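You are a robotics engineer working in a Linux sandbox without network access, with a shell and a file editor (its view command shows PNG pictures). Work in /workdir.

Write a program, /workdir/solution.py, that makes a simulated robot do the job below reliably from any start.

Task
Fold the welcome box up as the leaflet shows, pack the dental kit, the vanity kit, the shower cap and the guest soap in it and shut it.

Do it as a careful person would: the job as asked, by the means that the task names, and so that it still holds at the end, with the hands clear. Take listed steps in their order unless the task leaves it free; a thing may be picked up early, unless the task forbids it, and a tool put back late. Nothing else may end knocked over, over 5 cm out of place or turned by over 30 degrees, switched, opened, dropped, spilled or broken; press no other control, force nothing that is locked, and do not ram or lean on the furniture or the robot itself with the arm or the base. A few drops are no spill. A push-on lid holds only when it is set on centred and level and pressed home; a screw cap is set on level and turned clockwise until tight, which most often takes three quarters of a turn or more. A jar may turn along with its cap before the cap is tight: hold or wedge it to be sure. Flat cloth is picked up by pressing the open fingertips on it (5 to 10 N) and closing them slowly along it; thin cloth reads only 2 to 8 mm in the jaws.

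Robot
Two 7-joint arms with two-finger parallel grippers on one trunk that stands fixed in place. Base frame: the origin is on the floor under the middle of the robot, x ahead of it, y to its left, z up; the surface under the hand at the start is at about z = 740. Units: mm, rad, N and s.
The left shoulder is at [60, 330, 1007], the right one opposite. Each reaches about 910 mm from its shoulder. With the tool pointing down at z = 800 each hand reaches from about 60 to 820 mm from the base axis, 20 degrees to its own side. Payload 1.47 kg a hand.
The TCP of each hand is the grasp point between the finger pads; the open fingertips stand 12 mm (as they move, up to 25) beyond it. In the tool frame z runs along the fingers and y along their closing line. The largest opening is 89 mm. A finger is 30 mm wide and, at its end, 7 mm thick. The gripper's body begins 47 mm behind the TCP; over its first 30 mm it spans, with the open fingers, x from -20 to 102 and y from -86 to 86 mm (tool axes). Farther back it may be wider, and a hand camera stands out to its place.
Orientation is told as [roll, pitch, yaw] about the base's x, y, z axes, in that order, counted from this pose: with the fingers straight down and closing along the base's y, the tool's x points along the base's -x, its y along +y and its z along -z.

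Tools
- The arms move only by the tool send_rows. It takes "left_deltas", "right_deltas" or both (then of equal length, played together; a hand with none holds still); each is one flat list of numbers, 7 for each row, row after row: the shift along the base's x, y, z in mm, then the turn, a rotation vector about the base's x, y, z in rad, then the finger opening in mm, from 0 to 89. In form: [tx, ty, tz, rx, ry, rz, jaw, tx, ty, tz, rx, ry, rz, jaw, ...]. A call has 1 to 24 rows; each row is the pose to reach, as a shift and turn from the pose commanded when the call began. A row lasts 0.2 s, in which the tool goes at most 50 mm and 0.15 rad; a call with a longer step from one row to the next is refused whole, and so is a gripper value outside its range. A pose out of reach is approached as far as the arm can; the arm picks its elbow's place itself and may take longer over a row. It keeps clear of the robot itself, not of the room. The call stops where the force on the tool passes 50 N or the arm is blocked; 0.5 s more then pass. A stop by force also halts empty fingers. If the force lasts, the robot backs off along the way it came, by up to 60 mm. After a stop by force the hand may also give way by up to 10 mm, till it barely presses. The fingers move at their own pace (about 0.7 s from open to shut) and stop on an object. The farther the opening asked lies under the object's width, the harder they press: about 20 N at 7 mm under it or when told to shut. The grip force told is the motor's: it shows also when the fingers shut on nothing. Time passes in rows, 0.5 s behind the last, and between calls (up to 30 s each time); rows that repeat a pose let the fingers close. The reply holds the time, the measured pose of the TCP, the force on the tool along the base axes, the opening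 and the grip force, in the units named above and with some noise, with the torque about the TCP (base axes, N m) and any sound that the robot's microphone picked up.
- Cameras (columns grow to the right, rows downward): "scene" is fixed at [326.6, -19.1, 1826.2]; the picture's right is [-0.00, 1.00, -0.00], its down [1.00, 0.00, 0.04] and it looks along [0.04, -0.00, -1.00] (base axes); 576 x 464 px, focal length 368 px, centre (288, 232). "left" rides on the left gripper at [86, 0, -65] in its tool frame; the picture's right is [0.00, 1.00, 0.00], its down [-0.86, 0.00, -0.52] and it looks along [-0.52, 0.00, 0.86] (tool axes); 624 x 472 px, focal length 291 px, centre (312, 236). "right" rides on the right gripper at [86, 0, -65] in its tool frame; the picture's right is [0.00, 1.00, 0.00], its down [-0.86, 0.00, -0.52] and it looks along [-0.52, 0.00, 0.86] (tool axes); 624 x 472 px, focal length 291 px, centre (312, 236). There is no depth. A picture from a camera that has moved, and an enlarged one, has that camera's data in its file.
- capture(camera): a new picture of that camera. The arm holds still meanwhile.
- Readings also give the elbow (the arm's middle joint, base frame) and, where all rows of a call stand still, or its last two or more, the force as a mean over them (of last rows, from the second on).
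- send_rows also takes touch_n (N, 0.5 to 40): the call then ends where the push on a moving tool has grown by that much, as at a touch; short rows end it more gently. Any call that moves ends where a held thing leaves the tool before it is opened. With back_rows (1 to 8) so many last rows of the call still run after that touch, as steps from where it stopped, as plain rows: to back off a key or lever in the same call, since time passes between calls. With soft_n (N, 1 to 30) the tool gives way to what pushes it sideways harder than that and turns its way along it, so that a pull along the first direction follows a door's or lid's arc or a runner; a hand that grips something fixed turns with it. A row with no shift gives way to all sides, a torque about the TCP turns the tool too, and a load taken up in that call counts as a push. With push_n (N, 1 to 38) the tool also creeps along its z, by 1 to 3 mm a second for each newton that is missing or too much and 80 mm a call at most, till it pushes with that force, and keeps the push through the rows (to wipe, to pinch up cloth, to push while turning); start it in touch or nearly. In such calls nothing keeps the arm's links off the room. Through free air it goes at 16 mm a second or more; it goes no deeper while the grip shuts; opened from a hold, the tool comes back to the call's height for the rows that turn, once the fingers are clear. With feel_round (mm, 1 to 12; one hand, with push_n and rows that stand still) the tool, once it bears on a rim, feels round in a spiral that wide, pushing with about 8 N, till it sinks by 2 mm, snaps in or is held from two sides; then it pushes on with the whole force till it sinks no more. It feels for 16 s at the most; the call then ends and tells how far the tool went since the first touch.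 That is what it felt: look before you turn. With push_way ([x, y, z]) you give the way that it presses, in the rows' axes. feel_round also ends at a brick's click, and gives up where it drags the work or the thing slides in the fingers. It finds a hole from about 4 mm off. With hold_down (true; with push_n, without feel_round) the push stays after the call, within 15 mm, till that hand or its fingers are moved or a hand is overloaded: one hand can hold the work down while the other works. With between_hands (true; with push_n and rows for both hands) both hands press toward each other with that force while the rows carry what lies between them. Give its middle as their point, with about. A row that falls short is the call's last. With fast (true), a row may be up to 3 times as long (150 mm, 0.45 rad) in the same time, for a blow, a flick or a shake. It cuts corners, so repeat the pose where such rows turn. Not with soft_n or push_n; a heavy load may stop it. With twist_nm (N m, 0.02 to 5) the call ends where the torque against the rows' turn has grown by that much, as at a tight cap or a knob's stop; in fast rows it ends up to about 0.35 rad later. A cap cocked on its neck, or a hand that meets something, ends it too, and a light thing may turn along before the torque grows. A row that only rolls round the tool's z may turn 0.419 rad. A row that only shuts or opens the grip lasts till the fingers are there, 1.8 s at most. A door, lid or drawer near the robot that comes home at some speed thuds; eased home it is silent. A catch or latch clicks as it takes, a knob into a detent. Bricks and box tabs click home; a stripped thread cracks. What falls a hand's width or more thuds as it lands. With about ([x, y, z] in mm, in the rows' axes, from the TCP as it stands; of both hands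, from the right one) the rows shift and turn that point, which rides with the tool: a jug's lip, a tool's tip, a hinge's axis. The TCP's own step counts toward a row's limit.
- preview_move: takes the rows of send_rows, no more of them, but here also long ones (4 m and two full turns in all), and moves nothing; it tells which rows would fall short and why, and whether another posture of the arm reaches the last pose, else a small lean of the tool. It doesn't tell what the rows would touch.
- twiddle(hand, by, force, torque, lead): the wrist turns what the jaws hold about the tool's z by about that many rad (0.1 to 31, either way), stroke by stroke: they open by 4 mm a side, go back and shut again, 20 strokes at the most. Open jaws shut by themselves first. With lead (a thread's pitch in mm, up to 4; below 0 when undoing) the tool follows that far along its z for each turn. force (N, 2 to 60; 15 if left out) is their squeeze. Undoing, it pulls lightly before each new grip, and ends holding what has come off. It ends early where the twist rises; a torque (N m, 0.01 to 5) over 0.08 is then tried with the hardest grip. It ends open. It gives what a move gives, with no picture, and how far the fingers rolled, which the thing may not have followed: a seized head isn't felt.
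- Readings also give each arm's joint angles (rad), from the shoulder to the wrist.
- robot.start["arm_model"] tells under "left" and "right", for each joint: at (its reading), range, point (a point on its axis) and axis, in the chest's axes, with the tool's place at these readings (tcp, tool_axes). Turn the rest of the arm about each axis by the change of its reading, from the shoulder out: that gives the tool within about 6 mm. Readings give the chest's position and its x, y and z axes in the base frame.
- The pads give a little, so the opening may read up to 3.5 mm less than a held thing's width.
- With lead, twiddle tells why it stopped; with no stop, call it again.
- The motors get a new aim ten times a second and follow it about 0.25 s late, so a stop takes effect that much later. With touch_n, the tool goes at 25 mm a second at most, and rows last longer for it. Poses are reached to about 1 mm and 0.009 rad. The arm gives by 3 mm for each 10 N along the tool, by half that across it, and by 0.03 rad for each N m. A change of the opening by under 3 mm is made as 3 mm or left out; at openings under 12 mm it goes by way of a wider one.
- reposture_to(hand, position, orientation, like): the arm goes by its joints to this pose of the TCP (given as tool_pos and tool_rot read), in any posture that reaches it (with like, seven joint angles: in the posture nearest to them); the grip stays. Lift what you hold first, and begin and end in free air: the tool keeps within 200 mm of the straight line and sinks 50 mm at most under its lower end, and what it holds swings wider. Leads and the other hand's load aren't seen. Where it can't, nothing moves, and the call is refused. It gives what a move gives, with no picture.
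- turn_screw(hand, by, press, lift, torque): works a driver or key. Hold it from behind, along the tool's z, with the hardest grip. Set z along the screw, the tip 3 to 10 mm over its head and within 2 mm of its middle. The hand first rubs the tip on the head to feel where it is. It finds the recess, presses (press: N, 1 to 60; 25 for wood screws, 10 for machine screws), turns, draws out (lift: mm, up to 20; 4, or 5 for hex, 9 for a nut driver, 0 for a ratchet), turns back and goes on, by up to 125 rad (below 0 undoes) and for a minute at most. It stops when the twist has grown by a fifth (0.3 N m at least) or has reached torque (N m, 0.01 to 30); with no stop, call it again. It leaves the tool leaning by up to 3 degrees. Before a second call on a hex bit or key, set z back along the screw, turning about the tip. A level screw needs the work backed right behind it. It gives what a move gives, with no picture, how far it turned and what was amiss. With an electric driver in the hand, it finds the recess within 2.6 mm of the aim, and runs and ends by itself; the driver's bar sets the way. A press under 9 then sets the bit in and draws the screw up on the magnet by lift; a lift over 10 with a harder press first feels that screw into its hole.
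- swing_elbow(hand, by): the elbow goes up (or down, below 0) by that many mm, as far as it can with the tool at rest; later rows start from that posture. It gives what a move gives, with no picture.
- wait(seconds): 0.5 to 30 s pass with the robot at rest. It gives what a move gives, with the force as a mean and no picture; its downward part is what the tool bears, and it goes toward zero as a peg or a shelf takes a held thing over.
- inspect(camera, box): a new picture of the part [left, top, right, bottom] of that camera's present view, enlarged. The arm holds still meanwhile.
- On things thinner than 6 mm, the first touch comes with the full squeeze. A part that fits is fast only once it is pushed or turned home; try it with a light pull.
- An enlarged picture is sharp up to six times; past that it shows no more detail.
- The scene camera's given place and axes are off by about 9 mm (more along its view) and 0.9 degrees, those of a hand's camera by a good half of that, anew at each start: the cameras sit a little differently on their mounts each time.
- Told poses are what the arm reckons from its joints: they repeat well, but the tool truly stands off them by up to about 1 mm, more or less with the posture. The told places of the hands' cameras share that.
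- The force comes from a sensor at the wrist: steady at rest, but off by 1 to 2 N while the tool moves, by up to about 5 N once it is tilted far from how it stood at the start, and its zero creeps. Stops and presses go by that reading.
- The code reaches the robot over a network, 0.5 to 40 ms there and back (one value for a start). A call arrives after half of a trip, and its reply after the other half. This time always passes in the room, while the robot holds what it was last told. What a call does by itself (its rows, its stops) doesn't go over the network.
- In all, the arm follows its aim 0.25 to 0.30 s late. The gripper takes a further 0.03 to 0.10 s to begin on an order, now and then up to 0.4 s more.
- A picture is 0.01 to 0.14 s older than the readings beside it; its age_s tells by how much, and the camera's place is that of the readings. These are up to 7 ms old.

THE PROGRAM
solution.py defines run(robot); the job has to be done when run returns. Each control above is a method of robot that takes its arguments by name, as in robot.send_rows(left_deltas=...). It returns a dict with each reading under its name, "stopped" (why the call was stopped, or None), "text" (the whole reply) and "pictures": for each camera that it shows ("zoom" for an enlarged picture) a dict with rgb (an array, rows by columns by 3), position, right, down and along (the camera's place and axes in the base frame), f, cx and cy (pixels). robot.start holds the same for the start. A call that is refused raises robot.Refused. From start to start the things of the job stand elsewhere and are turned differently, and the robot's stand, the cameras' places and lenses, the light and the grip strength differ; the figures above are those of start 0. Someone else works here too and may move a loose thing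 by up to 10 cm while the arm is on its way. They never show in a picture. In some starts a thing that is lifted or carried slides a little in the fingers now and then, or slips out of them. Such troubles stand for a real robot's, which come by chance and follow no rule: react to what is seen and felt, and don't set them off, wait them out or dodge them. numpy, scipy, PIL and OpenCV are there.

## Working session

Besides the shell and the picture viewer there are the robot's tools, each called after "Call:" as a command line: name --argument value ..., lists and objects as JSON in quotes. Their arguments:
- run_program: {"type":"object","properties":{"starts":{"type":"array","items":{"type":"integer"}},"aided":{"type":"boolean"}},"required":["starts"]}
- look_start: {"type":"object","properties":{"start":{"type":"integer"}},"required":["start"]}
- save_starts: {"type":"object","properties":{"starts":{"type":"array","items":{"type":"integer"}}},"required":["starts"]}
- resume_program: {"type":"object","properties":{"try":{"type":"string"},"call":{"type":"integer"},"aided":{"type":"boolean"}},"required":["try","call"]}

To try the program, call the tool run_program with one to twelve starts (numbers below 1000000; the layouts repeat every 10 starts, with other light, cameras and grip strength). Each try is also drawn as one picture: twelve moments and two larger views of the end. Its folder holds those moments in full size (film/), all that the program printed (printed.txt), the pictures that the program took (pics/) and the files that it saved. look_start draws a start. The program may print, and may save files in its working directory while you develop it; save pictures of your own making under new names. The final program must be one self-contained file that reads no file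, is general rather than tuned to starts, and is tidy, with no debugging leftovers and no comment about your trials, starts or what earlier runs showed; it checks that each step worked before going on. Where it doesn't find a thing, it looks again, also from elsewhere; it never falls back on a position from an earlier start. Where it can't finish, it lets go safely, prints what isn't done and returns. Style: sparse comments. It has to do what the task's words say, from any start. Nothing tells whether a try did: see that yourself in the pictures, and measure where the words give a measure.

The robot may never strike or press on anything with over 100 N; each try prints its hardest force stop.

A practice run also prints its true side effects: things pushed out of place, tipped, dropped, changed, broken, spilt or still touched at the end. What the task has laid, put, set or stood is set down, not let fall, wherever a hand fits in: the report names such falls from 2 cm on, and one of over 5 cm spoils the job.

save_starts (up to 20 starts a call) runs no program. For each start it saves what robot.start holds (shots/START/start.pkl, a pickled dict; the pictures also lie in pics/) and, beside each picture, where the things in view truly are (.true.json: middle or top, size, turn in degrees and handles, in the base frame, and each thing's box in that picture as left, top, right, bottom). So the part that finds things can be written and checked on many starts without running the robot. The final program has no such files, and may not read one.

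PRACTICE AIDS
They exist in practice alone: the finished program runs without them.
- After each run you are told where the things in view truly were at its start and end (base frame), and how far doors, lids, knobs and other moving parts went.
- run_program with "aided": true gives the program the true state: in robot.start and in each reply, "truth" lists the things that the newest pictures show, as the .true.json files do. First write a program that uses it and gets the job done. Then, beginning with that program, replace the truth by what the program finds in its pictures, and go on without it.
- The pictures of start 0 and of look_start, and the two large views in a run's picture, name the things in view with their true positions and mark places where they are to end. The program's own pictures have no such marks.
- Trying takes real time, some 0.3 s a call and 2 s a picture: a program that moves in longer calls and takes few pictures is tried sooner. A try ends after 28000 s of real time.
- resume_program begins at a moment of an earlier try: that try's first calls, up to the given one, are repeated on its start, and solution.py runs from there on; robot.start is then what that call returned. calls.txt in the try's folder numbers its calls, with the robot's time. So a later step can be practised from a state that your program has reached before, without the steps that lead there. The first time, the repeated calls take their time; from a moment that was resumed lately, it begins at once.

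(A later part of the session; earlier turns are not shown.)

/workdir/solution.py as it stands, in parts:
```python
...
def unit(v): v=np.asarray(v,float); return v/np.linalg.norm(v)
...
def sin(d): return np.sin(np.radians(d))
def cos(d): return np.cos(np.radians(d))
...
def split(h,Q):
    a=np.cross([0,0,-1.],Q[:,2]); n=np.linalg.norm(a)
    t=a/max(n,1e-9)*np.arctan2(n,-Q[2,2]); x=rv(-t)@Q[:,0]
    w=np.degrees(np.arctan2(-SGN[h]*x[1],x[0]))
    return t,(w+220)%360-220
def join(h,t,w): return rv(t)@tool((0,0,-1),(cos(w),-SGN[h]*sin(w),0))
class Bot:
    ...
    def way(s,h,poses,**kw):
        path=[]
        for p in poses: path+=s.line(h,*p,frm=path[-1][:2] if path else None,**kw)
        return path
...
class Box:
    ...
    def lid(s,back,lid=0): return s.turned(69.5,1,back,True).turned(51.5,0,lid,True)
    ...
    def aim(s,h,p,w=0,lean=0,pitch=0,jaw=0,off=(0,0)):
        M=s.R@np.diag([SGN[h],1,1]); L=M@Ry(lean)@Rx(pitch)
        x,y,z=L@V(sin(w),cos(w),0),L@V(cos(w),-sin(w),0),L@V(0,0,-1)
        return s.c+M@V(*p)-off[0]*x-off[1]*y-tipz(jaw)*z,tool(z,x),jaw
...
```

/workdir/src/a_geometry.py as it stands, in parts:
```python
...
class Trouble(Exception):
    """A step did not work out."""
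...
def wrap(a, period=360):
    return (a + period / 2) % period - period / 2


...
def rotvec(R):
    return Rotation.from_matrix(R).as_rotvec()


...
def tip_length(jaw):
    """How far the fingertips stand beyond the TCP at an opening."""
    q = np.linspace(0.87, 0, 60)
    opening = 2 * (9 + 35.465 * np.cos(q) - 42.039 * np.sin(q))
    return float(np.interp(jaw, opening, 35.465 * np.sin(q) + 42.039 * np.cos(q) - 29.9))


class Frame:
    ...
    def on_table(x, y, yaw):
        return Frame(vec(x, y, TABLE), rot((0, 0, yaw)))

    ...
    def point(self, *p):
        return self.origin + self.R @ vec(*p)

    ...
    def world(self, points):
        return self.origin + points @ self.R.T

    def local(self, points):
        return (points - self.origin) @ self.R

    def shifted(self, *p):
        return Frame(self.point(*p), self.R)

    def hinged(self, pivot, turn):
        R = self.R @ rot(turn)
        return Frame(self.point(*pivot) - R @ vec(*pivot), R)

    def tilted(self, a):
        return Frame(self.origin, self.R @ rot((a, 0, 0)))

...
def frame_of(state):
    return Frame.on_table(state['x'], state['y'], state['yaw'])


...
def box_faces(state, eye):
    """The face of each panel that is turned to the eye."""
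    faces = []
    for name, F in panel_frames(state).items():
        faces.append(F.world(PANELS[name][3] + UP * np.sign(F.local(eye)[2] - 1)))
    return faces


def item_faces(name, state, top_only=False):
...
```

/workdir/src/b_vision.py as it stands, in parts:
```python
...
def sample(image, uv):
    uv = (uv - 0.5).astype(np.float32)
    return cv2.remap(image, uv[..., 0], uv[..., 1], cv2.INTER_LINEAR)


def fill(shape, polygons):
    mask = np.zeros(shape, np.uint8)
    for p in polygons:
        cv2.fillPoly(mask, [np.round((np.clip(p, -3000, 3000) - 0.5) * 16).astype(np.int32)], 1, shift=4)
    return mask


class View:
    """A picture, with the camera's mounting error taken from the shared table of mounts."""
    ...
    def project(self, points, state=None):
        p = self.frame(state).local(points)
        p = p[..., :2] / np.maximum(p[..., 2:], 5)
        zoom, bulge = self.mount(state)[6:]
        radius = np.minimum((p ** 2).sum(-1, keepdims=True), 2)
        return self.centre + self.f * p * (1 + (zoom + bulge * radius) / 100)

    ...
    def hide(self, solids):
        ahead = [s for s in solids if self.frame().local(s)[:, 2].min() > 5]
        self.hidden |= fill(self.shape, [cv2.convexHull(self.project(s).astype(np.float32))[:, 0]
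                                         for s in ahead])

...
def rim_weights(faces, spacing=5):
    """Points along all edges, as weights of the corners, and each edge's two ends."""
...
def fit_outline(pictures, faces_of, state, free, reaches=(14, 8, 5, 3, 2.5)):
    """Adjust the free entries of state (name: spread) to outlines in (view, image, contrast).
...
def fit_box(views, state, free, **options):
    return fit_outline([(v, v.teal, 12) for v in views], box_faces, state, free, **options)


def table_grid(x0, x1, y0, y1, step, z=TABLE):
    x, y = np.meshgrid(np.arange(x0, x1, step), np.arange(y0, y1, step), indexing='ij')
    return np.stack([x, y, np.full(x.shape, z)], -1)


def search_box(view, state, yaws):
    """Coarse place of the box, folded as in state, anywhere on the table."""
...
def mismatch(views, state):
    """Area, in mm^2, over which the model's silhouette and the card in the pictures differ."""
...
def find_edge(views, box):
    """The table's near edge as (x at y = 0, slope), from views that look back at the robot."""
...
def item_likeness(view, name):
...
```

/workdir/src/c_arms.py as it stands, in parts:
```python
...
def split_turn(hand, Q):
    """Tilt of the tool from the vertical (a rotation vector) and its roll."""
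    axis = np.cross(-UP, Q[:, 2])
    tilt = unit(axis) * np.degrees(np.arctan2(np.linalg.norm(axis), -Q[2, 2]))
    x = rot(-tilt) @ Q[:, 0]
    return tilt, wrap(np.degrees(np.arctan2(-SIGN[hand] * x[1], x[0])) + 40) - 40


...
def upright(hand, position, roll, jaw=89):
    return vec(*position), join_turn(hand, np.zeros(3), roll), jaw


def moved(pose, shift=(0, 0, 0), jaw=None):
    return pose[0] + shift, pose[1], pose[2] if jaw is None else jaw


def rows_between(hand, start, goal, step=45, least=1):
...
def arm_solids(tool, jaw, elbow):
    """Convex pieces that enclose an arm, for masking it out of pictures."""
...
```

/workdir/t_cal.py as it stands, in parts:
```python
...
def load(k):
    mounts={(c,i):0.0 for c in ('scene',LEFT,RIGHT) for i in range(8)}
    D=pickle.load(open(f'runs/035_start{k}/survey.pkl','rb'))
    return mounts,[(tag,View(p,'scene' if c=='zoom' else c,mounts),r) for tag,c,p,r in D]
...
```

View /workdir/tmp/m.png

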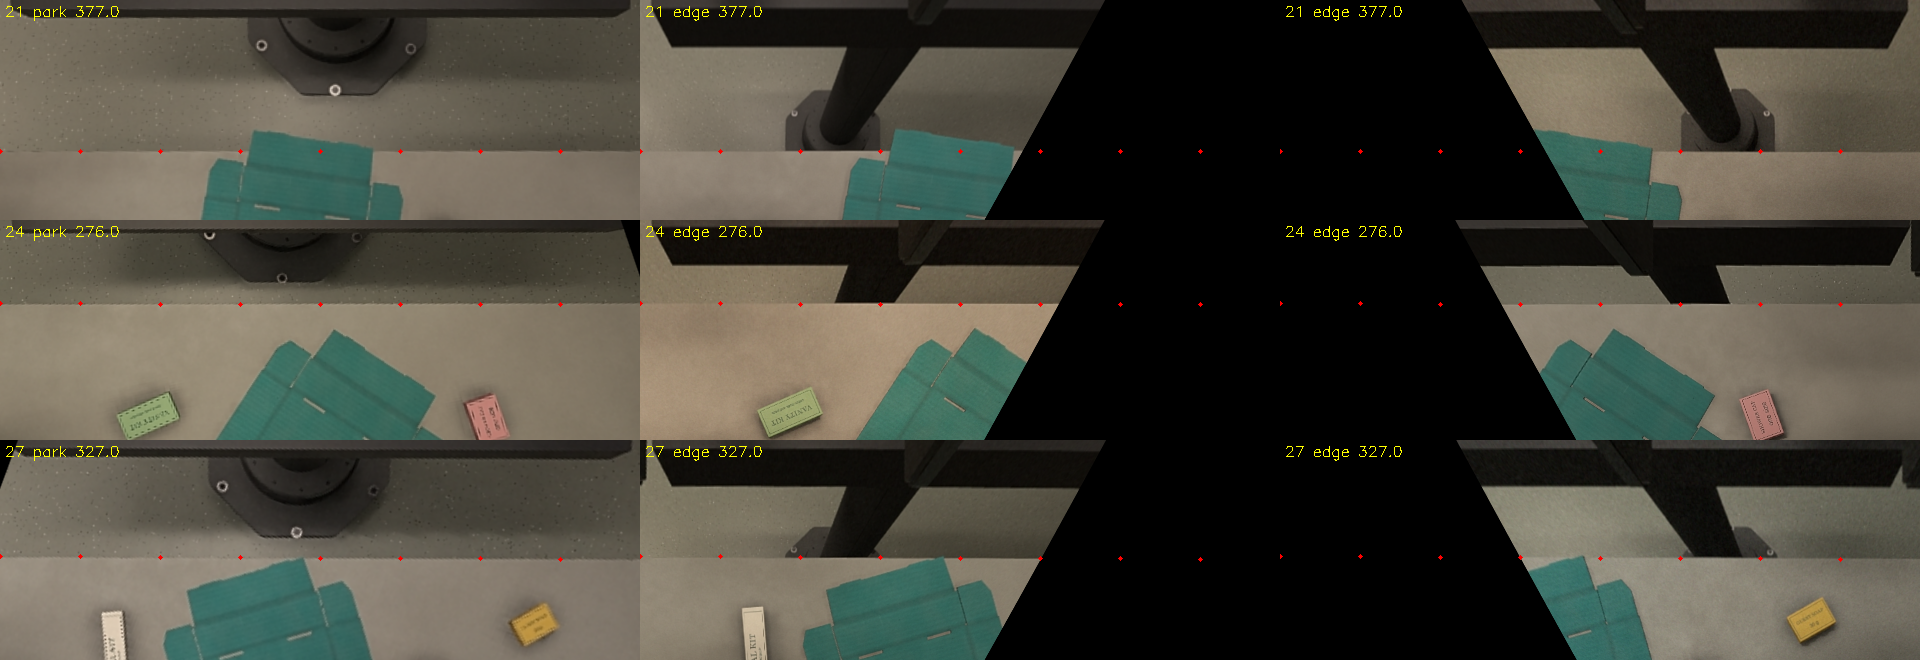

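```bash
cd /workdir && cat >> src/c_arms.py <<'E'
class Slip(Trouble):
    """What was held has left the fingers."""


class Arms:
    """Both arms. A pose is (TCP, tool axes, opening)."""

    def __init__(self, robot):
        self.robot, self.reply = robot, dict(robot.start)
        self.goal = {hand: (*self.pose(hand), min(self.width(hand), 89)) for hand in SIGN}

    def call(self, control, **arguments):
        try:
            reply = getattr(self.robot, control)(**arguments)
        except self.robot.Refused as refusal:
            raise Trouble(f'the robot refused a call ({refusal})')
        self.reply.update(reply)
        return reply

    def pose(self, hand):
        turn = Rotation.from_euler('xyz', self.reply[f'{hand}_tool_rot']).as_matrix()
        return vec(*self.reply[f'{hand}_tool_pos']), turn @ np.diag([-1, 1, -1])

    def width(self, hand):
        return max(float(self.reply[f'{hand}_gripper_width']), 0)

    def solids(self, hand):
        return arm_solids(Frame(*self.pose(hand)), self.width(hand), vec(*self.reply[f'{hand}_elbow']))

    def sync(self, hand):
        self.goal[hand] = (*self.pose(hand), self.goal[hand][2])

    def wait(self, seconds):
        self.call('wait', seconds=seconds)

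    def send(self, rows, **options):
        """One call of up to 24 rows a hand; returns why it ended early, if it did."""
        deltas = {}
        for hand, poses in rows.items():
            P, Q, _ = self.goal[hand]
            deltas[f'{hand}_deltas'] = [float(x) for p, q, jaw in poses
                                        for x in (*(p - P), *rotvec(q @ Q.T), np.clip(jaw, 0, 89))]
        reply = self.call('send_rows', **deltas, **options)
        end = reply['stopped'] or next((key for key in reply if 'reach' in key), '')
        for hand, poses in rows.items():
            self.goal[hand] = poses[-1]
            if end or 'push_n' in options:
                self.sync(hand)
        return end

    def move(self, routes, step=45, least=1, carrying=False, **options):
        """Take each hand through its poses; True if a touch ended the move."""
        paths = {}
        for hand, poses in routes.items():
            starts = [self.goal[hand]] + poses
            paths[hand] = [row for a, b in zip(starts, poses) for row in rows_between(hand, a, b, step, least)]
        while paths:
            n = min(24, max(map(len, paths.values())))
            end = self.send({hand: (path + path[-1:] * n)[:n] for hand, path in paths.items()}, **options)
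            if 'left the tool' in end:
                if carrying:
                    raise Slip('the grip was lost')
                for hand, path in paths.items():
                    here = self.goal[hand]
                    k = np.argmin([np.linalg.norm(row[0] - here[0]) for row in path[:n]])
                    paths[hand] = rows_between(hand, here, path[k], step) + path[k + 1:]
            elif 'touch_n' in options and 'as much as was asked' in end:
                return True
            elif end:
                raise Trouble(f'a move ended early ({end})')
            else:
                paths = {hand: path[n:] for hand, path in paths.items() if len(path) > n}
        return False

    def go(self, hand, *poses, **options):
        return self.move({hand: list(poses)}, **options)

    def travel(self, goals, height=860, **options):
        """Up, across and down."""
        routes = {}
        for hand, goal in goals.items():
            here, level = self.goal[hand], max(height, goal[0][2])
            rise, drop = level - here[0][2], level - goal[0][2]
            routes[hand] = ([moved(here, rise * UP)] * bool(rise > 1) + [moved(goal, drop * UP)]
                            + [goal] * bool(drop > 1))
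        self.move(routes, **options)

    def grip(self, hand, opening):
        self.go(hand, moved(self.goal[hand], jaw=opening), least=2)
        return self.width(hand)

    def bear_down(self, hand, force):
        end = self.send({hand: [self.goal[hand]] * 3}, push_n=force, push_way=[0, 0, -1], hold_down=True)
        if end:
            raise Trouble(f'pressing down ended early ({end})')

    def lift(self, hand, height=70):
        self.go(hand, moved(self.goal[hand], height * UP))
        self.sync(hand)


class Eyes:
    def __init__(self, arms):
        self.arms = arms
        self.mounts = {(camera, i): 0.0 for camera in ('scene', LEFT, RIGHT) for i in range(8)}
        self.overview = None

    def view(self, camera, picture):
        view = View(picture, camera, self.mounts)
        for hand in SIGN:
            view.hide(self.arms.solids(hand)[:3 if hand == camera else None])
        return view

    def capture(self, camera):
        view = self.view(camera, self.arms.call('capture', camera=camera)['pictures'][camera])
        if camera == 'scene':
            self.overview = view
        return view

    def close_up(self, box):
        """The part of the scene camera's view around the box, enlarged."""
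        uv = self.overview.project(np.vstack(box_faces(box, self.overview.told.origin)))
        size = vec(*self.overview.shape[::-1])
        half = size * min(((np.ptp(uv, axis=0) / 2 + 22) / size).max(), 0.5)
        middle = np.clip((uv.min(0) + uv.max(0)) / 2, half, size - half)
        part = [int(x) for x in (*(middle - half), *(middle + half))]
        return self.view('scene', self.arms.call('inspect', camera='scene', box=part)['pictures']['zoom'])

E
cat > src/d_poses.py <<'E'

# ---------------------------------------------------------------- hand poses

BASE_FRONT = 185
FINGERTIP = np.array([(x, s * y, z) for x in (-15, 15) for s in (-1, 1) for y, z in ((7, 0), (12, -9))], float)


def floor_hold(B, hand, roll=90, jaw=89, lean=8):
    return B.aim(hand, (48, 0, 2), roll=roll, lean=lean, jaw=jaw)


def side_station(hand, edge):
    """Where a side wall overhangs the table's edge while the blank clears the robot's base."""
    outline = np.vstack([panel[3] for panel in PANELS.values()])
    for turn in range(14, 90, 2):
        B = Frame.on_table(edge - 14 + 136 * sin(turn) + 47 * cos(turn), 0, -90 - SIGN[hand] * turn)
        if B.world(outline)[:, 0].min() > BASE_FRONT:
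            break
    return B


def front_station(edge):
    return Frame.on_table(np.clip(497, edge + 110, edge + 150), 0, -90)


def next_stage(B, goal, edge):
    """The next place on the way to goal: long turns are made in the middle of the table."""
    turn = wrap(goal.yaw - B.yaw)
    if abs(turn) < 85:
        return goal
    hub = vec(edge + 200, 0, TABLE)
    far = np.linalg.norm(B.point(0, 59, 0) - hub) > 50
    return Frame(hub, rot((0, 0, B.yaw + np.sign(turn) * (5 if far else 60)))).shifted(0, -59, 0)


def slide_path(start, goal):
    """The blank only turns while it slides, so a turn on the spot is made in small circles."""
    turn = wrap(goal.yaw - start.yaw)
    a, b = start.point(0, 59, 0), goal.point(0, 59, 0)
    distance = np.linalg.norm(goal.origin - start.origin)
    laps = np.ceil(abs(turn) / 18) if abs(turn) > 1.5 + 0.1 * distance else 0
    n = int(max(8 * laps, distance / 18 + 1, abs(turn) / 3 + 1))
    return [Frame(a + (b - a) * t + 18 * vec(1 - cos(360 * laps * t), sin(360 * laps * t), 0),
                  rot((0, 0, start.yaw + turn * t))).shifted(0, -59, 0) for t in np.arange(1, n + 1) / n]


def side_tip(B, hand, X, Y, Z):
    return B.aim(hand, (X, Y, Z), lean=30, offset=(0, -7))


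def side_push(B, hand, angle, Y=0):
    if angle < 60:
        return side_tip(B, hand, 89.5 + 51 * cos(angle), Y, 51 * sin(angle) - 11.3)
    p = (96 + 40 * cos(angle) + sin(angle), Y, 1 + 40 * sin(angle) - cos(angle))
    return B.aim(hand, p, lean=30, offset=(0, -7 if angle < 120 else 7))


def ear_push(B, hand, end, angle, radius=44, gap=0, Z=10):
    along, out = vec(-sin(angle), end * cos(angle), 0), vec(cos(angle), end * sin(angle), 0)
    p = vec(96, end * 67.5, Z) + radius * along + out * (1 + gap + 15 * abs(out[0]) + 8 * abs(out[1]))
    return B.aim(hand, p, roll=90, lean=12 * out[0], pitch=-12 * out[1])


def front_tip(B, Y, Z, pitch=30, jaw=0, back=7):
    """The right hand with its rear finger at (Y, Z)."""
    return B.aim(RIGHT, (18, Y, Z), roll=90, pitch=pitch, jaw=jaw, offset=(0, -jaw / 2 - back))


def front_roll(B, angle, radius, pitch, jaw=None):
    """The rear finger on the inner wall, which hangs angle below the level from the wall's top."""
    skin = 1 + 2.2 * max(sin(angle), 0)
    Y = -67.3 + radius * cos(angle) + skin * sin(angle)
    Z = 53.5 - radius * sin(angle) + skin * cos(angle)
    return front_tip(B, Y, Z, pitch, jaw or (Y + 72) / cos(pitch), back=7 * (angle < -pitch))


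def lid_grip(L, hand, X, jaw=0, inward=0):
    return L.aim(hand, (X, 80, inward), lean=90, jaw=jaw)


def wing_push(L, hand, angle, radius=34, gap=0):
    X = 92.5 + radius * cos(angle) + (1 + gap) * sin(angle)
    Z = radius * sin(angle) - (1 + gap) * cos(angle) - np.interp(angle, [0, 25, 80, 100], [12, 7, 7, 0])
    return lid_grip(L, hand, X, 50, Z - 25)


def flap_push(L, angle, radius=32, gap=0):
    Y = 132 + radius * cos(angle) + (1 + gap) * sin(angle)
    Z = radius * sin(angle) - (1 + gap) * cos(angle) - np.interp(angle, [0, 29, 80, 100], [12, 7, 7, -7])
    return L.aim(RIGHT, (50, Y, Z), roll=90, pitch=-90)


def under_lid(B, opening):
    L, Q = B.lid(opening), B.aim(RIGHT, (0, 0, 0), lean=90)[1]
    out = L.way(0, 0, -1)
    return L.point(52, 112, -1) + out * np.max(-FINGERTIP @ Q.T @ out) - tip_length(0) * Q[:, 2], Q, 0


def lid_cradle(B, opening, flap, radius=26):
    """One finger on the lid's outer face and one on the flap's."""
    span = vec(28 + radius * cos(flap) + sin(flap), 1 + radius * sin(flap) - cos(flap))
    jaw = np.linalg.norm(span)
    F = B.lid(opening).shifted(0, 104, -1).tilted(-np.degrees(np.arctan2(*span)))
    return F.aim(RIGHT, (52, 15, jaw / 2), lean=90, jaw=jaw)


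def item_grip(hand, name, item, roll=None):
    if roll is None:
        roll = wrap(-SIGN[hand] * item['yaw'] - 10, 180) + 10
    width = ITEMS[name][1]
    return upright(hand, (item['x'], item['y'], TABLE + item['z'] + 7 + tip_length(width)), roll, width - 5)

E
cat > src/e_job.py <<'E'

# ---------------------------------------------------------------- the job

PLACE = {'x': 30, 'y': 30, 'yaw': 10}
HAND_MOUNT = (5, 5, 10, 0.6, 0.6, 0.6, 0.5, 2)
SCENE_MOUNT = (10, 10, 15, 1, 1, 1, 0.5, 1)

# X, Y and height in the box; the front strip stays free for the flap
PACKING = {
    'dental kit': (0, 38, 2),
    'vanity kit': (32, -14, 2),
    'shower cap': (32, -14, 20),
    'guest soap': (-45, -14, 2),
}


def require(condition, problem):
    if not condition:
        raise Trouble(problem)


def hand_for(y):
    return LEFT if y > 0 else RIGHT


def around(place, reach):
    return place['x'] - reach, place['x'] + reach, place['y'] - reach, place['y'] + reach


class Job:
    def __init__(self, robot):
        self.arms = Arms(robot)
        self.eyes = Eyes(self.arms)
        self.box = {**FLAT, 'x': 550.0, 'y': 0.0, 'yaw': 0.0}
        self.edge, self.edge_slope = None, 0.0
        self.items = {}
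        self.holder = None

    @property
    def B(self):
        return frame_of(self.box)

    # ------------------------------------------------------------ looking

    def lookout(self, hand):
        x = np.clip(self.box['x'] + 30, 420, 560)
        return BENCH.aim(hand, (250, x, 210), roll=90, lean=20, jaw=89)

    def stand_back(self, *hands):
        for hand in hands:
            if hand == self.holder:
                self.holder = None
                self.arms.lift(hand)
        self.arms.travel({hand: self.lookout(hand) for hand in hands})

    def look_from(self, hand, pose):
        try:
            self.arms.travel({hand: pose})
        except Trouble:
            pass  # a picture from short of the aim serves as well
        return self.eyes.capture(hand)

    def survey(self):
        """Find the blank and the table's edge, and calibrate the cameras on the blank's outline."""
        arms, eyes = self.arms, self.eyes
        aside = {hand: upright(hand, (400, -s * 480, 1040), -180) for hand, s in SIGN.items()}
        arms.travel(aside)
        scene = eyes.capture('scene')
        self.box = search_box(scene, self.box, range(0, 360, 5))
        close = eyes.close_up(self.box)
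        self.box, share = fit_box([close], self.box, PLACE)
        require(share > 0.3, 'the blank was not found')

        x, y, _ = self.B.point(0, 50, 0)
        views, edge_views = [], [scene]
        for hand, s in SIGN.items():
            out = np.clip(-s * y, -20, 200)
            for ahead, sideways, height, roll in ((min(x - 40, 580), out + 60, 970, -180),
                                                  (min(x + 20, 560), out + 120, 980, 0),
                                                  (430, 280, 1000, 0),
                                                  (min(x, 580), out + 190, 950, 90)):
                views.append(self.look_from(hand, upright(hand, (ahead, -s * sideways, height), roll)))
                edge_views += views[-1:] * (roll >= 0)
            self.stand_back(hand)

        box, _ = fit_box(views, self.box, PLACE, reaches=(30, 20, 12))
        mounts = {(hand, i): spread for hand in SIGN for i, spread in enumerate(HAND_MOUNT)}
        state, share = fit_box(views, {**box, **eyes.mounts}, {**PLACE, **mounts}, reaches=(20, 14, 8, 5, 3, 2.5))
        require(share > 0.8, "the hand cameras' pictures of the blank disagree")
        mounts = {('scene', i): spread for i, spread in enumerate(SCENE_MOUNT)}
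        state, share = fit_box([close], state, mounts, reaches=(40, 25, 14, 8, 5, 3, 2.5))
        require(share > 0.7, 'the blank moved during the survey')
        eyes.mounts.update({key: state[key] for key in eyes.mounts})
        self.box = {key: state[key] for key in self.box}

        self.edge, self.edge_slope, clarity = find_edge(edge_views, self.box)
        require(clarity > 0.25, "the table's edge was not found")
        for name in ITEMS:
            found = (find_item(view, name, self.table()) for view in [scene] + views)
            self.items[name] = next(filter(None, found), None)

    def table(self):
        return self.edge, self.edge + 490, -580, 580

    def observe(self, *hands, folds=()):
        """Update the box's place and folds; the named folds are searched over their whole range."""
        views = [self.eyes.close_up(self.box)] + [self.eyes.capture(hand) for hand in hands]
        free = {**PLACE, **{name: 5 if self.box[name] > 12 else 1.5 for name in FLAT}}
        wide = (25, 14, 8, 5, 3, 2.5)
        box, share = fit_box(views, self.box, free, reaches=wide)
        if share < 0.6:
            start = search_box(self.eyes.capture('scene'), self.box, self.box['yaw'] + np.arange(-45, 46, 5))
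            views[0] = self.eyes.close_up(start)
            box, share = max((box, share), fit_box(views, start, free, reaches=wide), key=lambda fit: fit[1])
        box = {**self.box, **{key: box[key] for key in PLACE}}
        for name in folds:
            expected = self.box[name]
            box[name] = min([expected, *range(0, 121, 10)],
                            key=lambda a: mismatch(views, {**box, name: a}) + 4 * abs(a - expected))
        box, share = fit_box(views, box, {**free, **{name: 8 for name in folds}})
        require(share > 0.4, 'the box was not found')
        self.box.update({key: box[key] for key in (*PLACE, *folds)})
        return box

    # ------------------------------------------------------------ items

    def locate(self, name):
        """Look for an item all over the table, from the scene camera and then from both hands."""
        self.stand_back(LEFT, RIGHT)
        item = find_item(self.eyes.capture('scene'), name, self.table())
        for hand, s in SIGN.items():
            for x, y in ((420, 400), (640, 400), (640, 160), (420, 160)):
                if item is None:
                    item = find_item(self.look_from(hand, upright(hand, (x, -s * y, 1000), 90)), name, self.table())
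            self.stand_back(hand)
        require(item, f'the {name} was not found')
        return item

    def pick(self, name):
        """Take an item across its width; returns the hand that holds it."""
        arms, width = self.arms, ITEMS[name][1]
        for attempt in range(6):
            item = self.items[name] = self.items[name] or self.locate(name)
            hand = hand_for(item['y'])
            opening = width + (24 if attempt < 3 else 12)
            arms.travel({hand: moved(item_grip(hand, name, item), 60 * UP, 89)})
            seen = self.items[name] = find_item(self.eyes.capture(hand), name, around(item, 120), item['z'])
            if not seen or np.hypot(seen['x'] - item['x'], seen['y'] - item['y']) > 25:
                continue
            roll = split_turn(hand, arms.goal[hand][1])[1]
            grip = item_grip(hand, name, seen, roll + wrap(-SIGN[hand] * seen['yaw'] - roll, 180))
            arms.go(hand, moved(grip, 35 * UP, opening), moved(grip, 18 * UP, opening), least=2)
            blocked = arms.go(hand, moved(grip, jaw=opening), step=4, touch_n=4)
            if not blocked and abs(arms.grip(hand, grip[2]) - width + 1) < 3.5:
                return hand
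            arms.grip(hand, opening)
            arms.lift(hand, 60)
        raise Trouble(f'the {name} could not be picked up')

    def offset_in_hand(self, hand, name):
        """How far the held item has slid from where it was taken."""
        P, Q = self.arms.pose(hand)
        view = self.eyes.capture(hand)
        held = {'x': P[0], 'y': P[1], 'z': P[2] - TABLE - 7 - tip_length(ITEMS[name][1]),
                'yaw': np.degrees(np.arctan2(Q[1, 0], Q[0, 0]))}
        seen, share = fit_outline([(view, item_likeness(view, name), 0.25)],
                                  lambda s, eye: item_faces(name, s, name not in TINTS),
                                  held, {'x': 8, 'y': 8, 'z': 3}, reaches=(14, 8, 5, 3))
        shift = vec(*[seen[key] - held[key] for key in 'xyz'])
        return Q[:, 0] * (shift @ Q[:, 0]) + UP * shift[2] if share > 0.5 else np.zeros(3)

    def carry(self, name, place, roll=None, via=None):
        """Pick an item up and set it down at place."""
        arms, width = self.arms, ITEMS[name][1]
        hand = self.pick(name)
        here = arms.goal[hand]
        goal = item_grip(hand, name, place, roll or split_turn(hand, here[1])[1])
        level = TABLE + 72 + 7 + tip_length(width) if via else here[0][2] + 28
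        route = [moved(here, (level - here[0][2]) * UP)]
        if via:
            route.append((vec(*self.B.point(SIGN[hand] * via, 0, 0)[:2], level), *goal[1:]))
        self.items[name] = None
        arms.go(hand, *route, moved(goal, (level - goal[0][2]) * UP), step=35, carrying=True)
        if arms.width(hand) < width - 4.5:
            raise Slip(f'the {name} slipped out')
        offset = self.offset_in_hand(hand, name)
        goal = moved(goal, -offset * (1, 1, 0))
        arms.go(hand, moved(goal, (level - goal[0][2]) * UP), moved(goal, (9 - min(offset[2], 0)) * UP),
                step=25, carrying=True)
        arms.go(hand, moved(goal, -4 * UP), step=1.5, touch_n=2.5, carrying=True)
        arms.grip(hand, width + 7)
        arms.lift(hand, level - goal[0][2])
        self.items[name] = dict(place)
        return hand

    def clear_way(self):
        """Set aside the items that lie where the blank or the hands will pass."""
        grid = table_grid(100, 1000, -650, 650, 5)[..., :2]
        first = OTHER[hand_for(self.box['y'])]
        path = [self.B]
        for goal in (side_station(first, self.edge), side_station(OTHER[first], self.edge), front_station(self.edge)):
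            while np.linalg.norm(path[-1].origin - goal.origin) + abs(wrap(path[-1].yaw - goal.yaw)) > 1:
                path += slide_path(path[-1], next_stage(path[-1], goal, self.edge))

        def cells(points):
            return (points[:, :2] - grid[0, 0])[:, ::-1] / 5

        def distance_to(outlines):
            return 5 * cv2.distanceTransform(1 - fill(grid.shape[:2], map(cells, outlines)), cv2.DIST_L2, 5)

        def rim(name, item):
            top = item_faces(name, item, True)
            return rim_weights(top, 10)[0] @ top[0]

        def nearest(distance, points):
            return sample(distance, cells(points)[:, None]).min()

        swept = distance_to([B.world(panel[3]) for B in path for panel in PANELS.values()])
        for name in ITEMS:
            self.items[name] = self.items[name] or self.locate(name)
        for name in sorted(ITEMS, key=lambda name: -abs(self.items[name]['y'])):
            item = self.items[name]
            points = rim(name, item)
            if nearest(swept, points) > 25:
                continue
            others = distance_to([item_faces(n, self.items[n], True)[0] for n in ITEMS if n != name])
            spots = []
            for shift in table_grid(-300, 300, -400, 400, 10, 0).reshape(-1, 3):
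                p = points + shift
                if (self.edge + 25 < p[:, 0].min() and p[:, 0].max() < self.edge + 440 and np.abs(p[:, 1]).max() < 500
                        and nearest(swept, p) > 40 and nearest(others, p) > 40):
                    spots.append(shift)
            require(spots, f'there is no room to set the {name} aside')
            shift = min(spots, key=np.linalg.norm)
            hand = self.carry(name, {**item, 'x': item['x'] + shift[0], 'y': item['y'] + shift[1], 'z': 0})
            self.stand_back(hand)

    def pack(self, name):
        X, Y, Z = PACKING[name]
        x, y, _ = self.B.point(X, Y, 0)
        hand = hand_for((self.items[name] or self.locate(name))['y'])
        place = {'x': x, 'y': y, 'z': Z, 'yaw': self.box['yaw']}
        hand = self.carry(name, place, roll=-SIGN[hand] * self.box['yaw'] % 180, via=200)
        self.arms.go(hand, moved(self.arms.goal[hand], 30 * UP, 89))
        seen = self.items[name] = find_item(self.eyes.capture(hand), name, around(place, 60), Z)
        self.stand_back(hand)
        require(seen, f'the {name} is not in the box')
        reach = np.abs(self.B.local(item_faces(name, seen, True)[0])).max(0)
        require(reach[0] < 82 and reach[1] < 62, f'the {name} lies too near a wall')

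    # ------------------------------------------------------------ holding the blank

    def press(self, hand, pose):
        arms = self.arms
        if self.holder == hand:
            arms.lift(hand)
        elif self.holder:
            self.stand_back(self.holder)
        self.holder = None
        arms.travel({hand: moved(pose, 8 * UP)})
        touched = arms.go(hand, moved(pose, -7 * UP), touch_n=3)
        require(touched and abs(arms.pose(hand)[0][2] - pose[0][2]) < 5, "the box's floor was not felt")
        arms.bear_down(hand, 15)
        self.holder = hand

    def slide_to(self, hand, goal):
        """Slide the blank by its floor, and keep it held down there."""
        arms = self.arms
        for _ in range(14):
            B = self.B
            stage = next_stage(B, goal, self.edge)
            hold = floor_hold(B, hand)
            if not all(-190 < split_turn(hand, floor_hold(F, hand)[1])[1] < 132 for F in [B] + slide_path(B, stage)):
                hold = floor_hold(B, hand, roll=-90)
            P, Q, jaw = arms.goal[hand]
            if (self.holder != hand or np.linalg.norm(P - hold[0]) > 18
                    or np.linalg.norm(rotvec(Q @ hold[1].T)) > 0.4):
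                self.press(hand, hold)
            elif np.linalg.norm(B.origin - goal.origin) < 5 and abs(wrap(B.yaw - goal.yaw)) < 3:
                return
            else:
                rows = [(F.world(B.local(P)), F.R @ B.R.T @ Q, jaw) for F in slide_path(B, stage)]
                onward = unit(rows[-1][0] - ([(P,)] + rows)[-2][0])
                rows += [moved(rows[-1], 2 * onward), rows[-1]]
                for i in range(0, len(rows), 24):
                    sunk = arms.goal[hand][0][2] - P[2]
                    end = arms.send({hand: [moved(row, sunk * UP) for row in rows[i:i + 24]]},
                                    push_n=15, push_way=[0, 0, -1], hold_down=True)
                    require(not end, f'sliding the blank ended early ({end})')
                self.box.update(x=stage.origin[0], y=stage.origin[1], yaw=stage.yaw)
            self.observe(OTHER[hand])
        raise Trouble('the blank could not be slid into place')

    # ------------------------------------------------------------ folding

    def fold_sides(self):
        first = OTHER[hand_for(self.box['y'])]
        for hand in (first, OTHER[first]):
            if self.box[f'{hand} side'] < 65:
                self.fold_side(hand)

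    def fold_side(self, hand):
        """Get a finger under the side where it overhangs the table, and overbend it."""
        arms, name = self.arms, f'{hand} side'
        self.slide_to(OTHER[hand], side_station(hand, self.edge))
        B = self.B
        x, y, _ = B.point(SIGN[hand] * 136, -47, 0)
        Y = -62 + min(0, self.edge + self.edge_slope * y - 7 - x) / B.way(0, 1, 0)[0]
        arms.travel({hand: side_tip(B, hand, 162, Y, 15)}, 820)
        require(not arms.go(hand, side_tip(B, hand, 158, Y, -11), side_tip(B, hand, 146, Y, -11), touch_n=6),
                f'the finger did not get under the {name}')
        arms.go(hand, *[side_push(B, hand, a, Y) for a in range(0, 71, 10)],
                *[side_push(B, hand, a, y) for a, y in zip(np.linspace(75, 141, 8), [Y / 2, -20] + [0] * 6)])
        arms.wait(8)
        arms.go(hand, *[side_push(B, hand, a) for a in (124, 107, 90)],
                side_tip(B, hand, 115, 0, 45), side_tip(B, hand, 125, 0, 70))
        self.stand_back(hand)
        self.box[name] = 82
        self.observe(hand, folds=[name])
        require(self.box[name] >= 65, f'the {name} does not stand')

    def fold_ears(self):
        holder = self.holder or RIGHT
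        self.slide_to(holder, front_station(self.edge))
        for hand in (OTHER[holder], holder):
            ends = [end for end in ('front', 'back') if self.box[f'{hand} {end} ear'] < 55]
            if ends:
                if self.holder != OTHER[hand]:
                    self.press(OTHER[hand], floor_hold(self.B, OTHER[hand], jaw=60, lean=11))
                    self.observe(hand)
                for end in ends:
                    self.fold_ear(hand, end)
                self.stand_back(hand)
        self.stand_back(self.holder)
        ears = [name for name in FLAT if name.endswith('ear')]
        self.observe(LEFT, RIGHT, folds=ears)
        require(min(self.box[name] for name in ears) >= 55, 'an ear is not folded in')

    def fold_ear(self, hand, end):
        arms, B, e = self.arms, self.B, 1 if end == 'back' else -1
        arms.travel({hand: ear_push(B, hand, e, 0, 48, gap=16)}, 840)
        arms.go(hand, *[ear_push(B, hand, e, a, 48) for a in range(0, 46, 15)],
                *[ear_push(B, hand, e, a) for a in np.linspace(60, 162, 8)])
        arms.wait(3)
        arms.go(hand, *[ear_push(B, hand, e, a) for a in (144, 126, 108, 90)],
                ear_push(B, hand, e, 80, gap=6), ear_push(B, hand, e, 80, gap=6, Z=70))
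        self.box[f'{hand} {end} ear'] = 88

    def hold_side(self):
        """The left hand holds its side wall upright, as a stop for the front wall."""
        arms, B = self.arms, self.B
        arms.travel({LEFT: B.aim(LEFT, (101, 25, 62), jaw=44)}, 850)
        arms.go(LEFT, B.aim(LEFT, (101, 25, 12), jaw=44), moved(B.aim(LEFT, (96, 25, 8), lean=-1.5), jaw=30))
        require(0.8 < arms.grip(LEFT, 0) < 3.5, 'the side wall was not gripped')
        arms.bear_down(LEFT, 12)
        self.box['left side'] = 90

    def fold_front(self):
        """Raise the front wall, roll the inner wall over the ears and squeeze its tabs home."""
        arms = self.arms
        self.hold_side()
        self.observe(RIGHT)
        B = self.B
        arms.travel({RIGHT: front_tip(B, -193, 15)}, 840)
        require(not arms.go(RIGHT, front_tip(B, -189, -14), front_tip(B, -175, -14), touch_n=6),
                'the finger did not get under the inner wall')
        arms.go(RIGHT, *[front_tip(B, -61.5 - 107 * cos(a), 107 * sin(a) - 14) for a in range(0, 51, 10)],
                *[front_tip(B, -69.5 - r * cos(a) - sin(a), 1 + r * sin(a) - cos(a))
                  for a, r in ((60, 88), (70, 86), (80, 84), (90, 84))])
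        arms.go(RIGHT, front_roll(B, -70, 30, 26, 20), front_roll(B, -50, 30, 22, 42),
                *[front_roll(B, a, 31, 20, 42) for a in (-30, -15, 0)], least=2)
        for stage in ((15, 32, 18), (30, 33, 14), (45, 35, 8), (60, 36, 3)):
            arms.go(RIGHT, front_roll(B, *stage), least=2)
        for Z, jaw in ((17, 25), (11, 21)):
            arms.go(RIGHT, front_tip(B, jaw - 71.5, Z, 0, jaw, back=0), least=2)
        squeeze = front_tip(B, -59.5, 10, 0, 12, back=0)
        for jaw in (8, 2):
            arms.go(RIGHT, moved(squeeze, jaw=jaw), least=4)
        home = arms.width(RIGHT) < 8
        arms.go(RIGHT, moved(front_tip(B, -63.5, 12, 0, 8, back=0), jaw=25), least=3)
        arms.lift(RIGHT)
        arms.grip(LEFT, 30)
        arms.lift(LEFT, 75)
        self.stand_back(LEFT, RIGHT)
        self.box.update({'front': 90, 'top': 85, 'inner': 95, 'left side': 90, 'right side': 90})
        self.observe(LEFT, RIGHT, folds=['front'])
        require(home and self.box['front'] > 78, "the front wall's tabs did not lock")

    def raise_lid(self):
        """Tip the tray to get a hand around the right wing, and carry the lid upright."""
        arms, B = self.arms, self.B

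        def tipped(a):
            return B.hinged((0, -70.5, 0), (a, 0, 0))

        def wall(F, Z=15, jaw=0):
            return F.aim(LEFT, (30, -67.5, Z), roll=90, jaw=jaw)

        arms.travel({LEFT: wall(B, 62, 35)}, 840)
        arms.go(LEFT, wall(B, 15, 35), moved(wall(B), jaw=35))
        require(4.5 < arms.grip(LEFT, 0) < 9, 'the front wall was not gripped')
        arms.go(LEFT, *[wall(tipped(a)) for a in range(5, 26, 5)], carrying=True)
        L = tipped(25).lid(0)
        arms.go(RIGHT, lid_grip(L, RIGHT, 182, 60), lid_grip(L, RIGHT, 107, 60), moved(lid_grip(L, RIGHT, 107), jaw=60))
        require(0.8 < arms.grip(RIGHT, 0) < 3.5, 'the wing was not gripped')
        shares = np.arange(1, 7) / 6
        arms.move({LEFT: [wall(tipped(25 * (1 - t))) for t in shares],
                   RIGHT: [lid_grip(tipped(25 * (1 - t)).lid(45 * t), RIGHT, 107) for t in shares]}, carrying=True)
        arms.go(RIGHT, *[lid_grip(B.lid(45 + 45 * t), RIGHT, 107) for t in shares], carrying=True)
        arms.grip(RIGHT, 14)
        arms.go(RIGHT, moved(lid_grip(B.lid(90), RIGHT, 64.5), jaw=14))
        require(0.8 < arms.grip(RIGHT, 0) < 3.5, 'the lid was not gripped')
        arms.grip(LEFT, 30)
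        arms.lift(LEFT)

    def fold_wing(self, hand, L):
        """Bend a wing in with one finger and crease it flat in the jaws."""
        arms = self.arms
        arms.go(hand, wing_push(L, hand, 0, 90, gap=12), wing_push(L, hand, 0, 32, gap=12),
                *[wing_push(L, hand, a) for a in range(0, 136, 15)],
                lid_grip(L, hand, 58.5, 50), moved(lid_grip(L, hand, 58.5), jaw=50))
        require(3.3 < arms.grip(hand, 0) < 12, f'the {hand} wing was not folded')

    def fold_lid(self):
        arms, B = self.arms, self.B
        self.raise_lid()
        L = B.lid(90)
        arms.go(LEFT, (B.point(-200, -20, 160), *arms.goal[LEFT][1:]))
        self.fold_wing(LEFT, L)
        arms.grip(RIGHT, 40)
        arms.go(RIGHT, lid_grip(L, RIGHT, 182, 40))
        self.fold_wing(RIGHT, L)
        arms.wait(3)
        arms.grip(RIGHT, 60)
        arms.go(RIGHT, lid_grip(L, RIGHT, 162, 60))

        # the flap is bent only lightly: its spring is what keeps the box shut
        arms.go(RIGHT, (L.point(170, 200, -10), arms.goal[RIGHT][1], 0), flap_push(L, 0, 70, 12),
                flap_push(L, 0, gap=12), *[flap_push(L, a) for a in (0, 15, 30, 45, 60, 75, 90, 100, 112)])
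        arms.go(RIGHT, flap_push(L, 90), flap_push(L, 70, gap=40))
        self.stand_back(RIGHT)

        arms.go(LEFT, *[lid_grip(B.lid(a), LEFT, 58.5) for a in (80, 70, 60, 50, 42)], carrying=True)
        L = B.lid(42)
        arms.go(LEFT, *[lid_grip(L, LEFT, 58, jaw, jaw / 2 - 4) for jaw in (15, 25, 35, 45, 60)])
        arms.go(LEFT, lid_grip(L, LEFT, 170, 60, 26))
        self.stand_back(LEFT)
        self.box.update({'back': 37, 'left wing': 100, 'right wing': 95, 'flap': 54})
        self.observe(LEFT, RIGHT, folds=['back', 'flap', 'left wing', 'right wing'])
        require(self.box['back'] > 20, 'the back wall did not stay raised')
        require(self.box['flap'] > 30, 'the flap is not folded')
        require(min(self.box['left wing'], self.box['right wing']) > 84, 'a wing is not folded in')

    # ------------------------------------------------------------ shutting

    def shut(self):
        arms = self.arms
        self.observe(LEFT, RIGHT, folds=['back', 'flap'])
        B, rest = self.B, self.box['back']

        def wall(up=0, jaw=0):
            return B.aim(LEFT, (52 + up * sin(25), -67.5 - 8 * (jaw > 0), 30 + up * cos(25)), 90, 25, jaw=jaw)

        arms.travel({LEFT: wall(70, 32)})
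        arms.go(LEFT, wall(0, 32), moved(wall(), jaw=32))
        require(4.5 < arms.grip(LEFT, 0) < 9, 'the front wall was not gripped')

        start = under_lid(B, rest - 7)
        arms.go(RIGHT, moved(start, B.way(110, 0, 60)), moved(start, B.way(90, 0, 0)), start,
                *[under_lid(B, a) for a in np.linspace(rest + 3, 80, 5)])
        arms.go(RIGHT, *[lid_cradle(B, *stage) for stage in
                         ((82, 10), (86, 25), (90, 40), (98, 55), (106, 65), (112, 72), (117, 78))])
        arms.go(LEFT, wall(0, 25), least=2)
        arms.go(LEFT, wall(45, 25), B.aim(LEFT, (150, -120, 120), 90, 25, jaw=25))
        arms.go(RIGHT, *[lid_cradle(B, a, 78) for a in (127, 137, 145, 152)])

        def behind(X, Y, Z):
            return B.aim(LEFT, (X, Y + 12, Z), roll=90, pitch=-5)

        def on_lid(Z):
            return B.aim(LEFT, (10, -30, Z), roll=90, lean=10)

        arms.go(LEFT, behind(160, 90, 120), behind(10, 90, 100), behind(10, 85, 25), behind(10, 70.5, 25))
        for stage in ((154, 92), (156, 110), (160, 112), (164, 112, 22)):
            arms.go(RIGHT, lid_cradle(B, *stage), least=2)
        arms.go(RIGHT, *[lid_cradle(B, a, flap, 22) for a, flap in ((165, 80), (166, 50), (168, 30))])
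        free = moved(arms.goal[RIGHT], 25 * UP)
        arms.go(RIGHT, free, moved(free, B.way(100, 0, 0)), least=2)
        arms.go(LEFT, behind(10, 85, 25), behind(10, 85, 110), on_lid(110), on_lid(75))
        arms.go(LEFT, on_lid(53), step=4, touch_n=8)
        arms.wait(3)
        arms.go(LEFT, on_lid(70), least=4)
        self.stand_back(LEFT, RIGHT)
        self.box.update({'back': 88, 'lid': 92, 'flap': 88, 'left wing': 90, 'right wing': 90})
        self.observe(LEFT, RIGHT, folds=['lid', 'flap'])
        require(self.box['back'] + self.box['lid'] > 175 and self.box['flap'] > 70, 'the lid did not stay shut')

    # ------------------------------------------------------------ the whole

    def let_go(self):
        """Open the hands and draw them back along the fingers."""
        arms = self.arms
        self.holder = None
        for hand in (RIGHT, LEFT):
            try:
                arms.sync(hand)
                P, Q, _ = arms.goal[hand]
                if np.linalg.norm(P - self.lookout(hand)[0]) > 60:
                    arms.grip(hand, min(arms.width(hand) + 20, 89))
                    arms.go(hand, moved(arms.goal[hand], -80 * Q[:, 2]))
                    arms.sync(hand)
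                self.stand_back(hand)
            except Trouble as trouble:
                print(f'The {hand} hand could not be drawn back: {trouble}.')

    def steps(self):
        return [
            ('survey the table', self.survey),
            ('make room', self.clear_way),
            ('fold up the sides', self.fold_sides),
            ('fold in the ears', self.fold_ears),
            ('fold and lock the front wall', self.fold_front),
            ('fold the back wall, wings and flap', self.fold_lid),
            *[(f'pack the {name}', lambda name=name: self.pack(name)) for name in ITEMS],
            ('shut the box', self.shut),
        ]

    def attempt(self, label, step, tries=3):
        for _ in range(tries):
            try:
                step()
                return True
            except Trouble as trouble:
                print(f'Trying to {label}: {trouble}.')
                self.let_go()
        return False


def run(robot):
    job = Job(robot)
    steps = job.steps()
    for i, (label, step) in enumerate(steps):
        if not job.attempt(label, step):
            print('Not done: ' + '; '.join(label for label, _ in steps[i:]) + '.')
            return
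    print('The box is folded, packed and shut.')
E
cat > src/z_debug.py <<'E'

# ======== DEV ONLY ========
import pickle, traceback
RESUME = None
TRIES = 1
STOP_AFTER = None
SHORT = {'front':'front wall','top':'wall top','inner':'inner wall','back':'back wall','flap':'lid flap','left wing':'left lid wing','right wing':'right lid wing'}
PIV={'left side':(-96,0),'right side':(96,0),'front wall':(0,-69.5),'back wall':(0,69.5),'welcome box':(0,0)}
LOG=open('log.txt','w'); NC=[0]; TR={}; LAST={}
def log(*a): print(*a,file=LOG); LOG.flush()
def ab(k): return ''.join(w[0] for w in k.split()).upper() if ' ' in k else k[:3]
def true_angles(t): return {k:t[SHORT.get(k,k)]['now'] for k in FLAT if SHORT.get(k,k) in t}
def true_pose(t):
    ks=[k for k in PIV if k in t]
    if len(ks)<2: return None
    A=np.array([PIV[k] for k in ks],float);W=np.array([t[k].get('pivot',t[k]['centre'])[:2] for k in ks]); a=A-A.mean(0); w=W-W.mean(0)
    yaw=np.degrees(np.arctan2((a[:,0]*w[:,1]-a[:,1]*w[:,0]).sum(),(a*w).sum()))
    return (*(W.mean(0)-rot((0,0,yaw))[:2,:2]@A.mean(0)),yaw)
_call=Arms.call
def call(self,control,**kw):
    r=_call(self,control,**kw); NC[0]+=1
    t={x['name'].replace('welcome box ',''):x for x in r.get('truth',[])}; TR.update(t)
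    who=[f.name for f in traceback.extract_stack() if f.name not in('call','send','move','go','travel','run','attempt','<module>','<lambda>','wrapper','dev_run')][-2:]
    o=f"{NC[0]} {r['clock']:.1f} {control[:4]} {'/'.join(who)}"
    for h in SIGN:
        if h+'_deltas' in kw: o+=f" |{h[0]} {np.round(r[h+'_tool_pos']).astype(int).tolist()} F={np.round(r[h+'_contact_force'],1).tolist()} w={r[h+'_gripper_width']}"
    if control in('send_rows','wait'):
        A={k:round(v) for k,v in true_angles(t).items()}; o+=' '+' '.join(f'{ab(k)}={v}' for k,v in A.items() if abs(v-LAST.get(k,0))>=2)
        LAST.update({k:v for k,v in A.items() if abs(v-LAST.get(k,0))>=2})
    if r['stopped']: o+=' STOP '+r['stopped'][:110]
    for k in r:
        if 'reach' in k or 'heard' in k: o+=f' NOTE {k} {r[k]}'
    log(o); return r
Arms.call=call
_obs=Job.observe; OBS=[]
def observe(self,*hands,folds=()):
    before=dict(self.box); TR.clear(); n0=NC[0]
    try: box=_obs(self,*hands,folds=folds)
    finally: OBS.append(dict(n0=n0,n1=NC[0],before=before,after=dict(self.box),folds=folds,truth=dict(TR),hands=hands,solids={h:self.arms.solids(h) for h in SIGN},mounts=dict(self.eyes.mounts))); pickle.dump(OBS,open('obs.pkl','wb'))
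    p=true_pose(TR); A=true_angles(TR)
    log('   OBS',np.round([box['x'],box['y'],box['yaw']],1).tolist(),'err',p and np.round([box['x']-p[0],box['y']-p[1],wrap(box['yaw']-p[2])],1).tolist(),' '.join(f"{ab(k)}={box[k]:.0f}/{A.get(k,np.nan):.0f}" for k in FLAT if k in folds or abs(box[k]-A.get(k,box[k]))>6))
    return box
Job.observe=observe
_find=find_item
def find_item(view,name,region,z=0.0):
    f=_find(view,name,region,z); t=TR.get(name)
    log('   ITEM',name,view.camera,f and (np.round([f['x'],f['y'],f['yaw'],f['score'],f['share']],2).tolist(), t and np.round([f['x']-t['centre'][0],f['y']-t['centre'][1],wrap(f['yaw']-t['yaw'],180),t['tilt']],1).tolist()))
    return f
_off=Job.offset_in_hand
def offset_in_hand(self,hand,name):
    o=_off(self,hand,name); t=TR.get(name); P=self.arms.pose(hand)[0]
    log('   INHAND',name,o.round(1).tolist(),t and ((vec(*t['centre'])-P+UP*(7+tip_length(ITEMS[name][1])-ITEMS[name][2]/2)).round(1).tolist(),t['tilt']))
    return o
Job.offset_in_hand=offset_in_hand
def run(robot):
    job=Job(robot); steps=job.steps(); first=0; SN={}
    if RESUME:
        first=RESUME['step']; NC[0]=RESUME['call']; job.box,job.items,job.edge,job.edge_slope,job.holder=RESUME['job']; job.eyes.mounts.update(RESUME['mounts'])
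        job.arms.goal={h:(np.array(p),np.array(q),j) for h,(p,q,j) in RESUME['goal'].items()}; job.eyes.capture('scene')
    for i,(label,step) in list(enumerate(steps))[first:]:
        pl=lambda d:d and {k:float(v) for k,v in d.items()}
        SN[i]=dict(step=i,call=NC[0],job=(pl(job.box),{k:pl(v) for k,v in job.items.items()},job.edge and float(job.edge),float(job.edge_slope),job.holder),mounts=pl(job.eyes.mounts),goal={h:(p.tolist(),q.tolist(),float(j)) for h,(p,q,j) in job.arms.goal.items()})
        pickle.dump(SN,open('snaps.pkl','wb')); log('=====',i,label,'call',NC[0])
        if not job.attempt(label,step,TRIES): print('Not done:',label); break
        if STOP_AFTER==i: break
    job.eyes.capture('scene'); job.eyes.capture(RIGHT); job.eyes.capture(LEFT)
    print('edge',job.edge,'end',{ab(k):round(v) for k,v in true_angles(TR).items()})
    log('END',{ab(k):round(v) for k,v in true_angles(TR).items()},{n:(job.B.local(vec(*TR[n]['centre'])).round().tolist(),TR[n]['tilt']) for n in ITEMS if n in TR})
E
cat > build.py <<'E'
#!/usr/bin/env python3
# build.py final | dev [tries=N] [stop=N] [resume=RUNDIR:STEP]
import sys,glob,pickle,py_compile
src=''.join(open(f).read() for f in sorted(glob.glob('/workdir/src/[a-y]_*.py')))
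if sys.argv[1]=='dev':
    src+=open('/workdir/src/z_debug.py').read(); o=dict(a.split('=') for a in sys.argv[2:])
    if 'tries' in o: src+=f"TRIES={o['tries']}\n"
    if 'stop' in o: src+=f"STOP_AFTER={o['stop']}\n"
    if 'resume' in o:
        d,k=o['resume'].split(':'); s=pickle.load(open(f'/workdir/runs/{d}/snaps.pkl','rb'))[int(k)]; src+=f'RESUME={s!r}\n'; print('resume try',d,'call',s['call'])
    if 'extra' in o: src+=open(o['extra']).read()
open('/workdir/solution.py','w').write(src); py_compile.compile('/workdir/solution.py',doraise=True)
E
chmod +x build.py && ./build.py dev && python3 - <<'E'
exec(open('/workdir/solution.py').read().split('# ======== DEV')[0])
for e in (226,276,326,377,426):
    B=side_station(RIGHT,e); print(e,B.origin-vec(e,0,0),B.yaw)
E
```

```text
226 [129.68654637   0.         740.        ] -164.0
276 [106.76646606   0.         740.        ] -128.0
326 [ 64.50527694   0.         740.        ] -104.0
377 [ 64.50527694   0.         740.        ] -104.0
426 [ 64.50527694   0.         740.        ] -104.0
```

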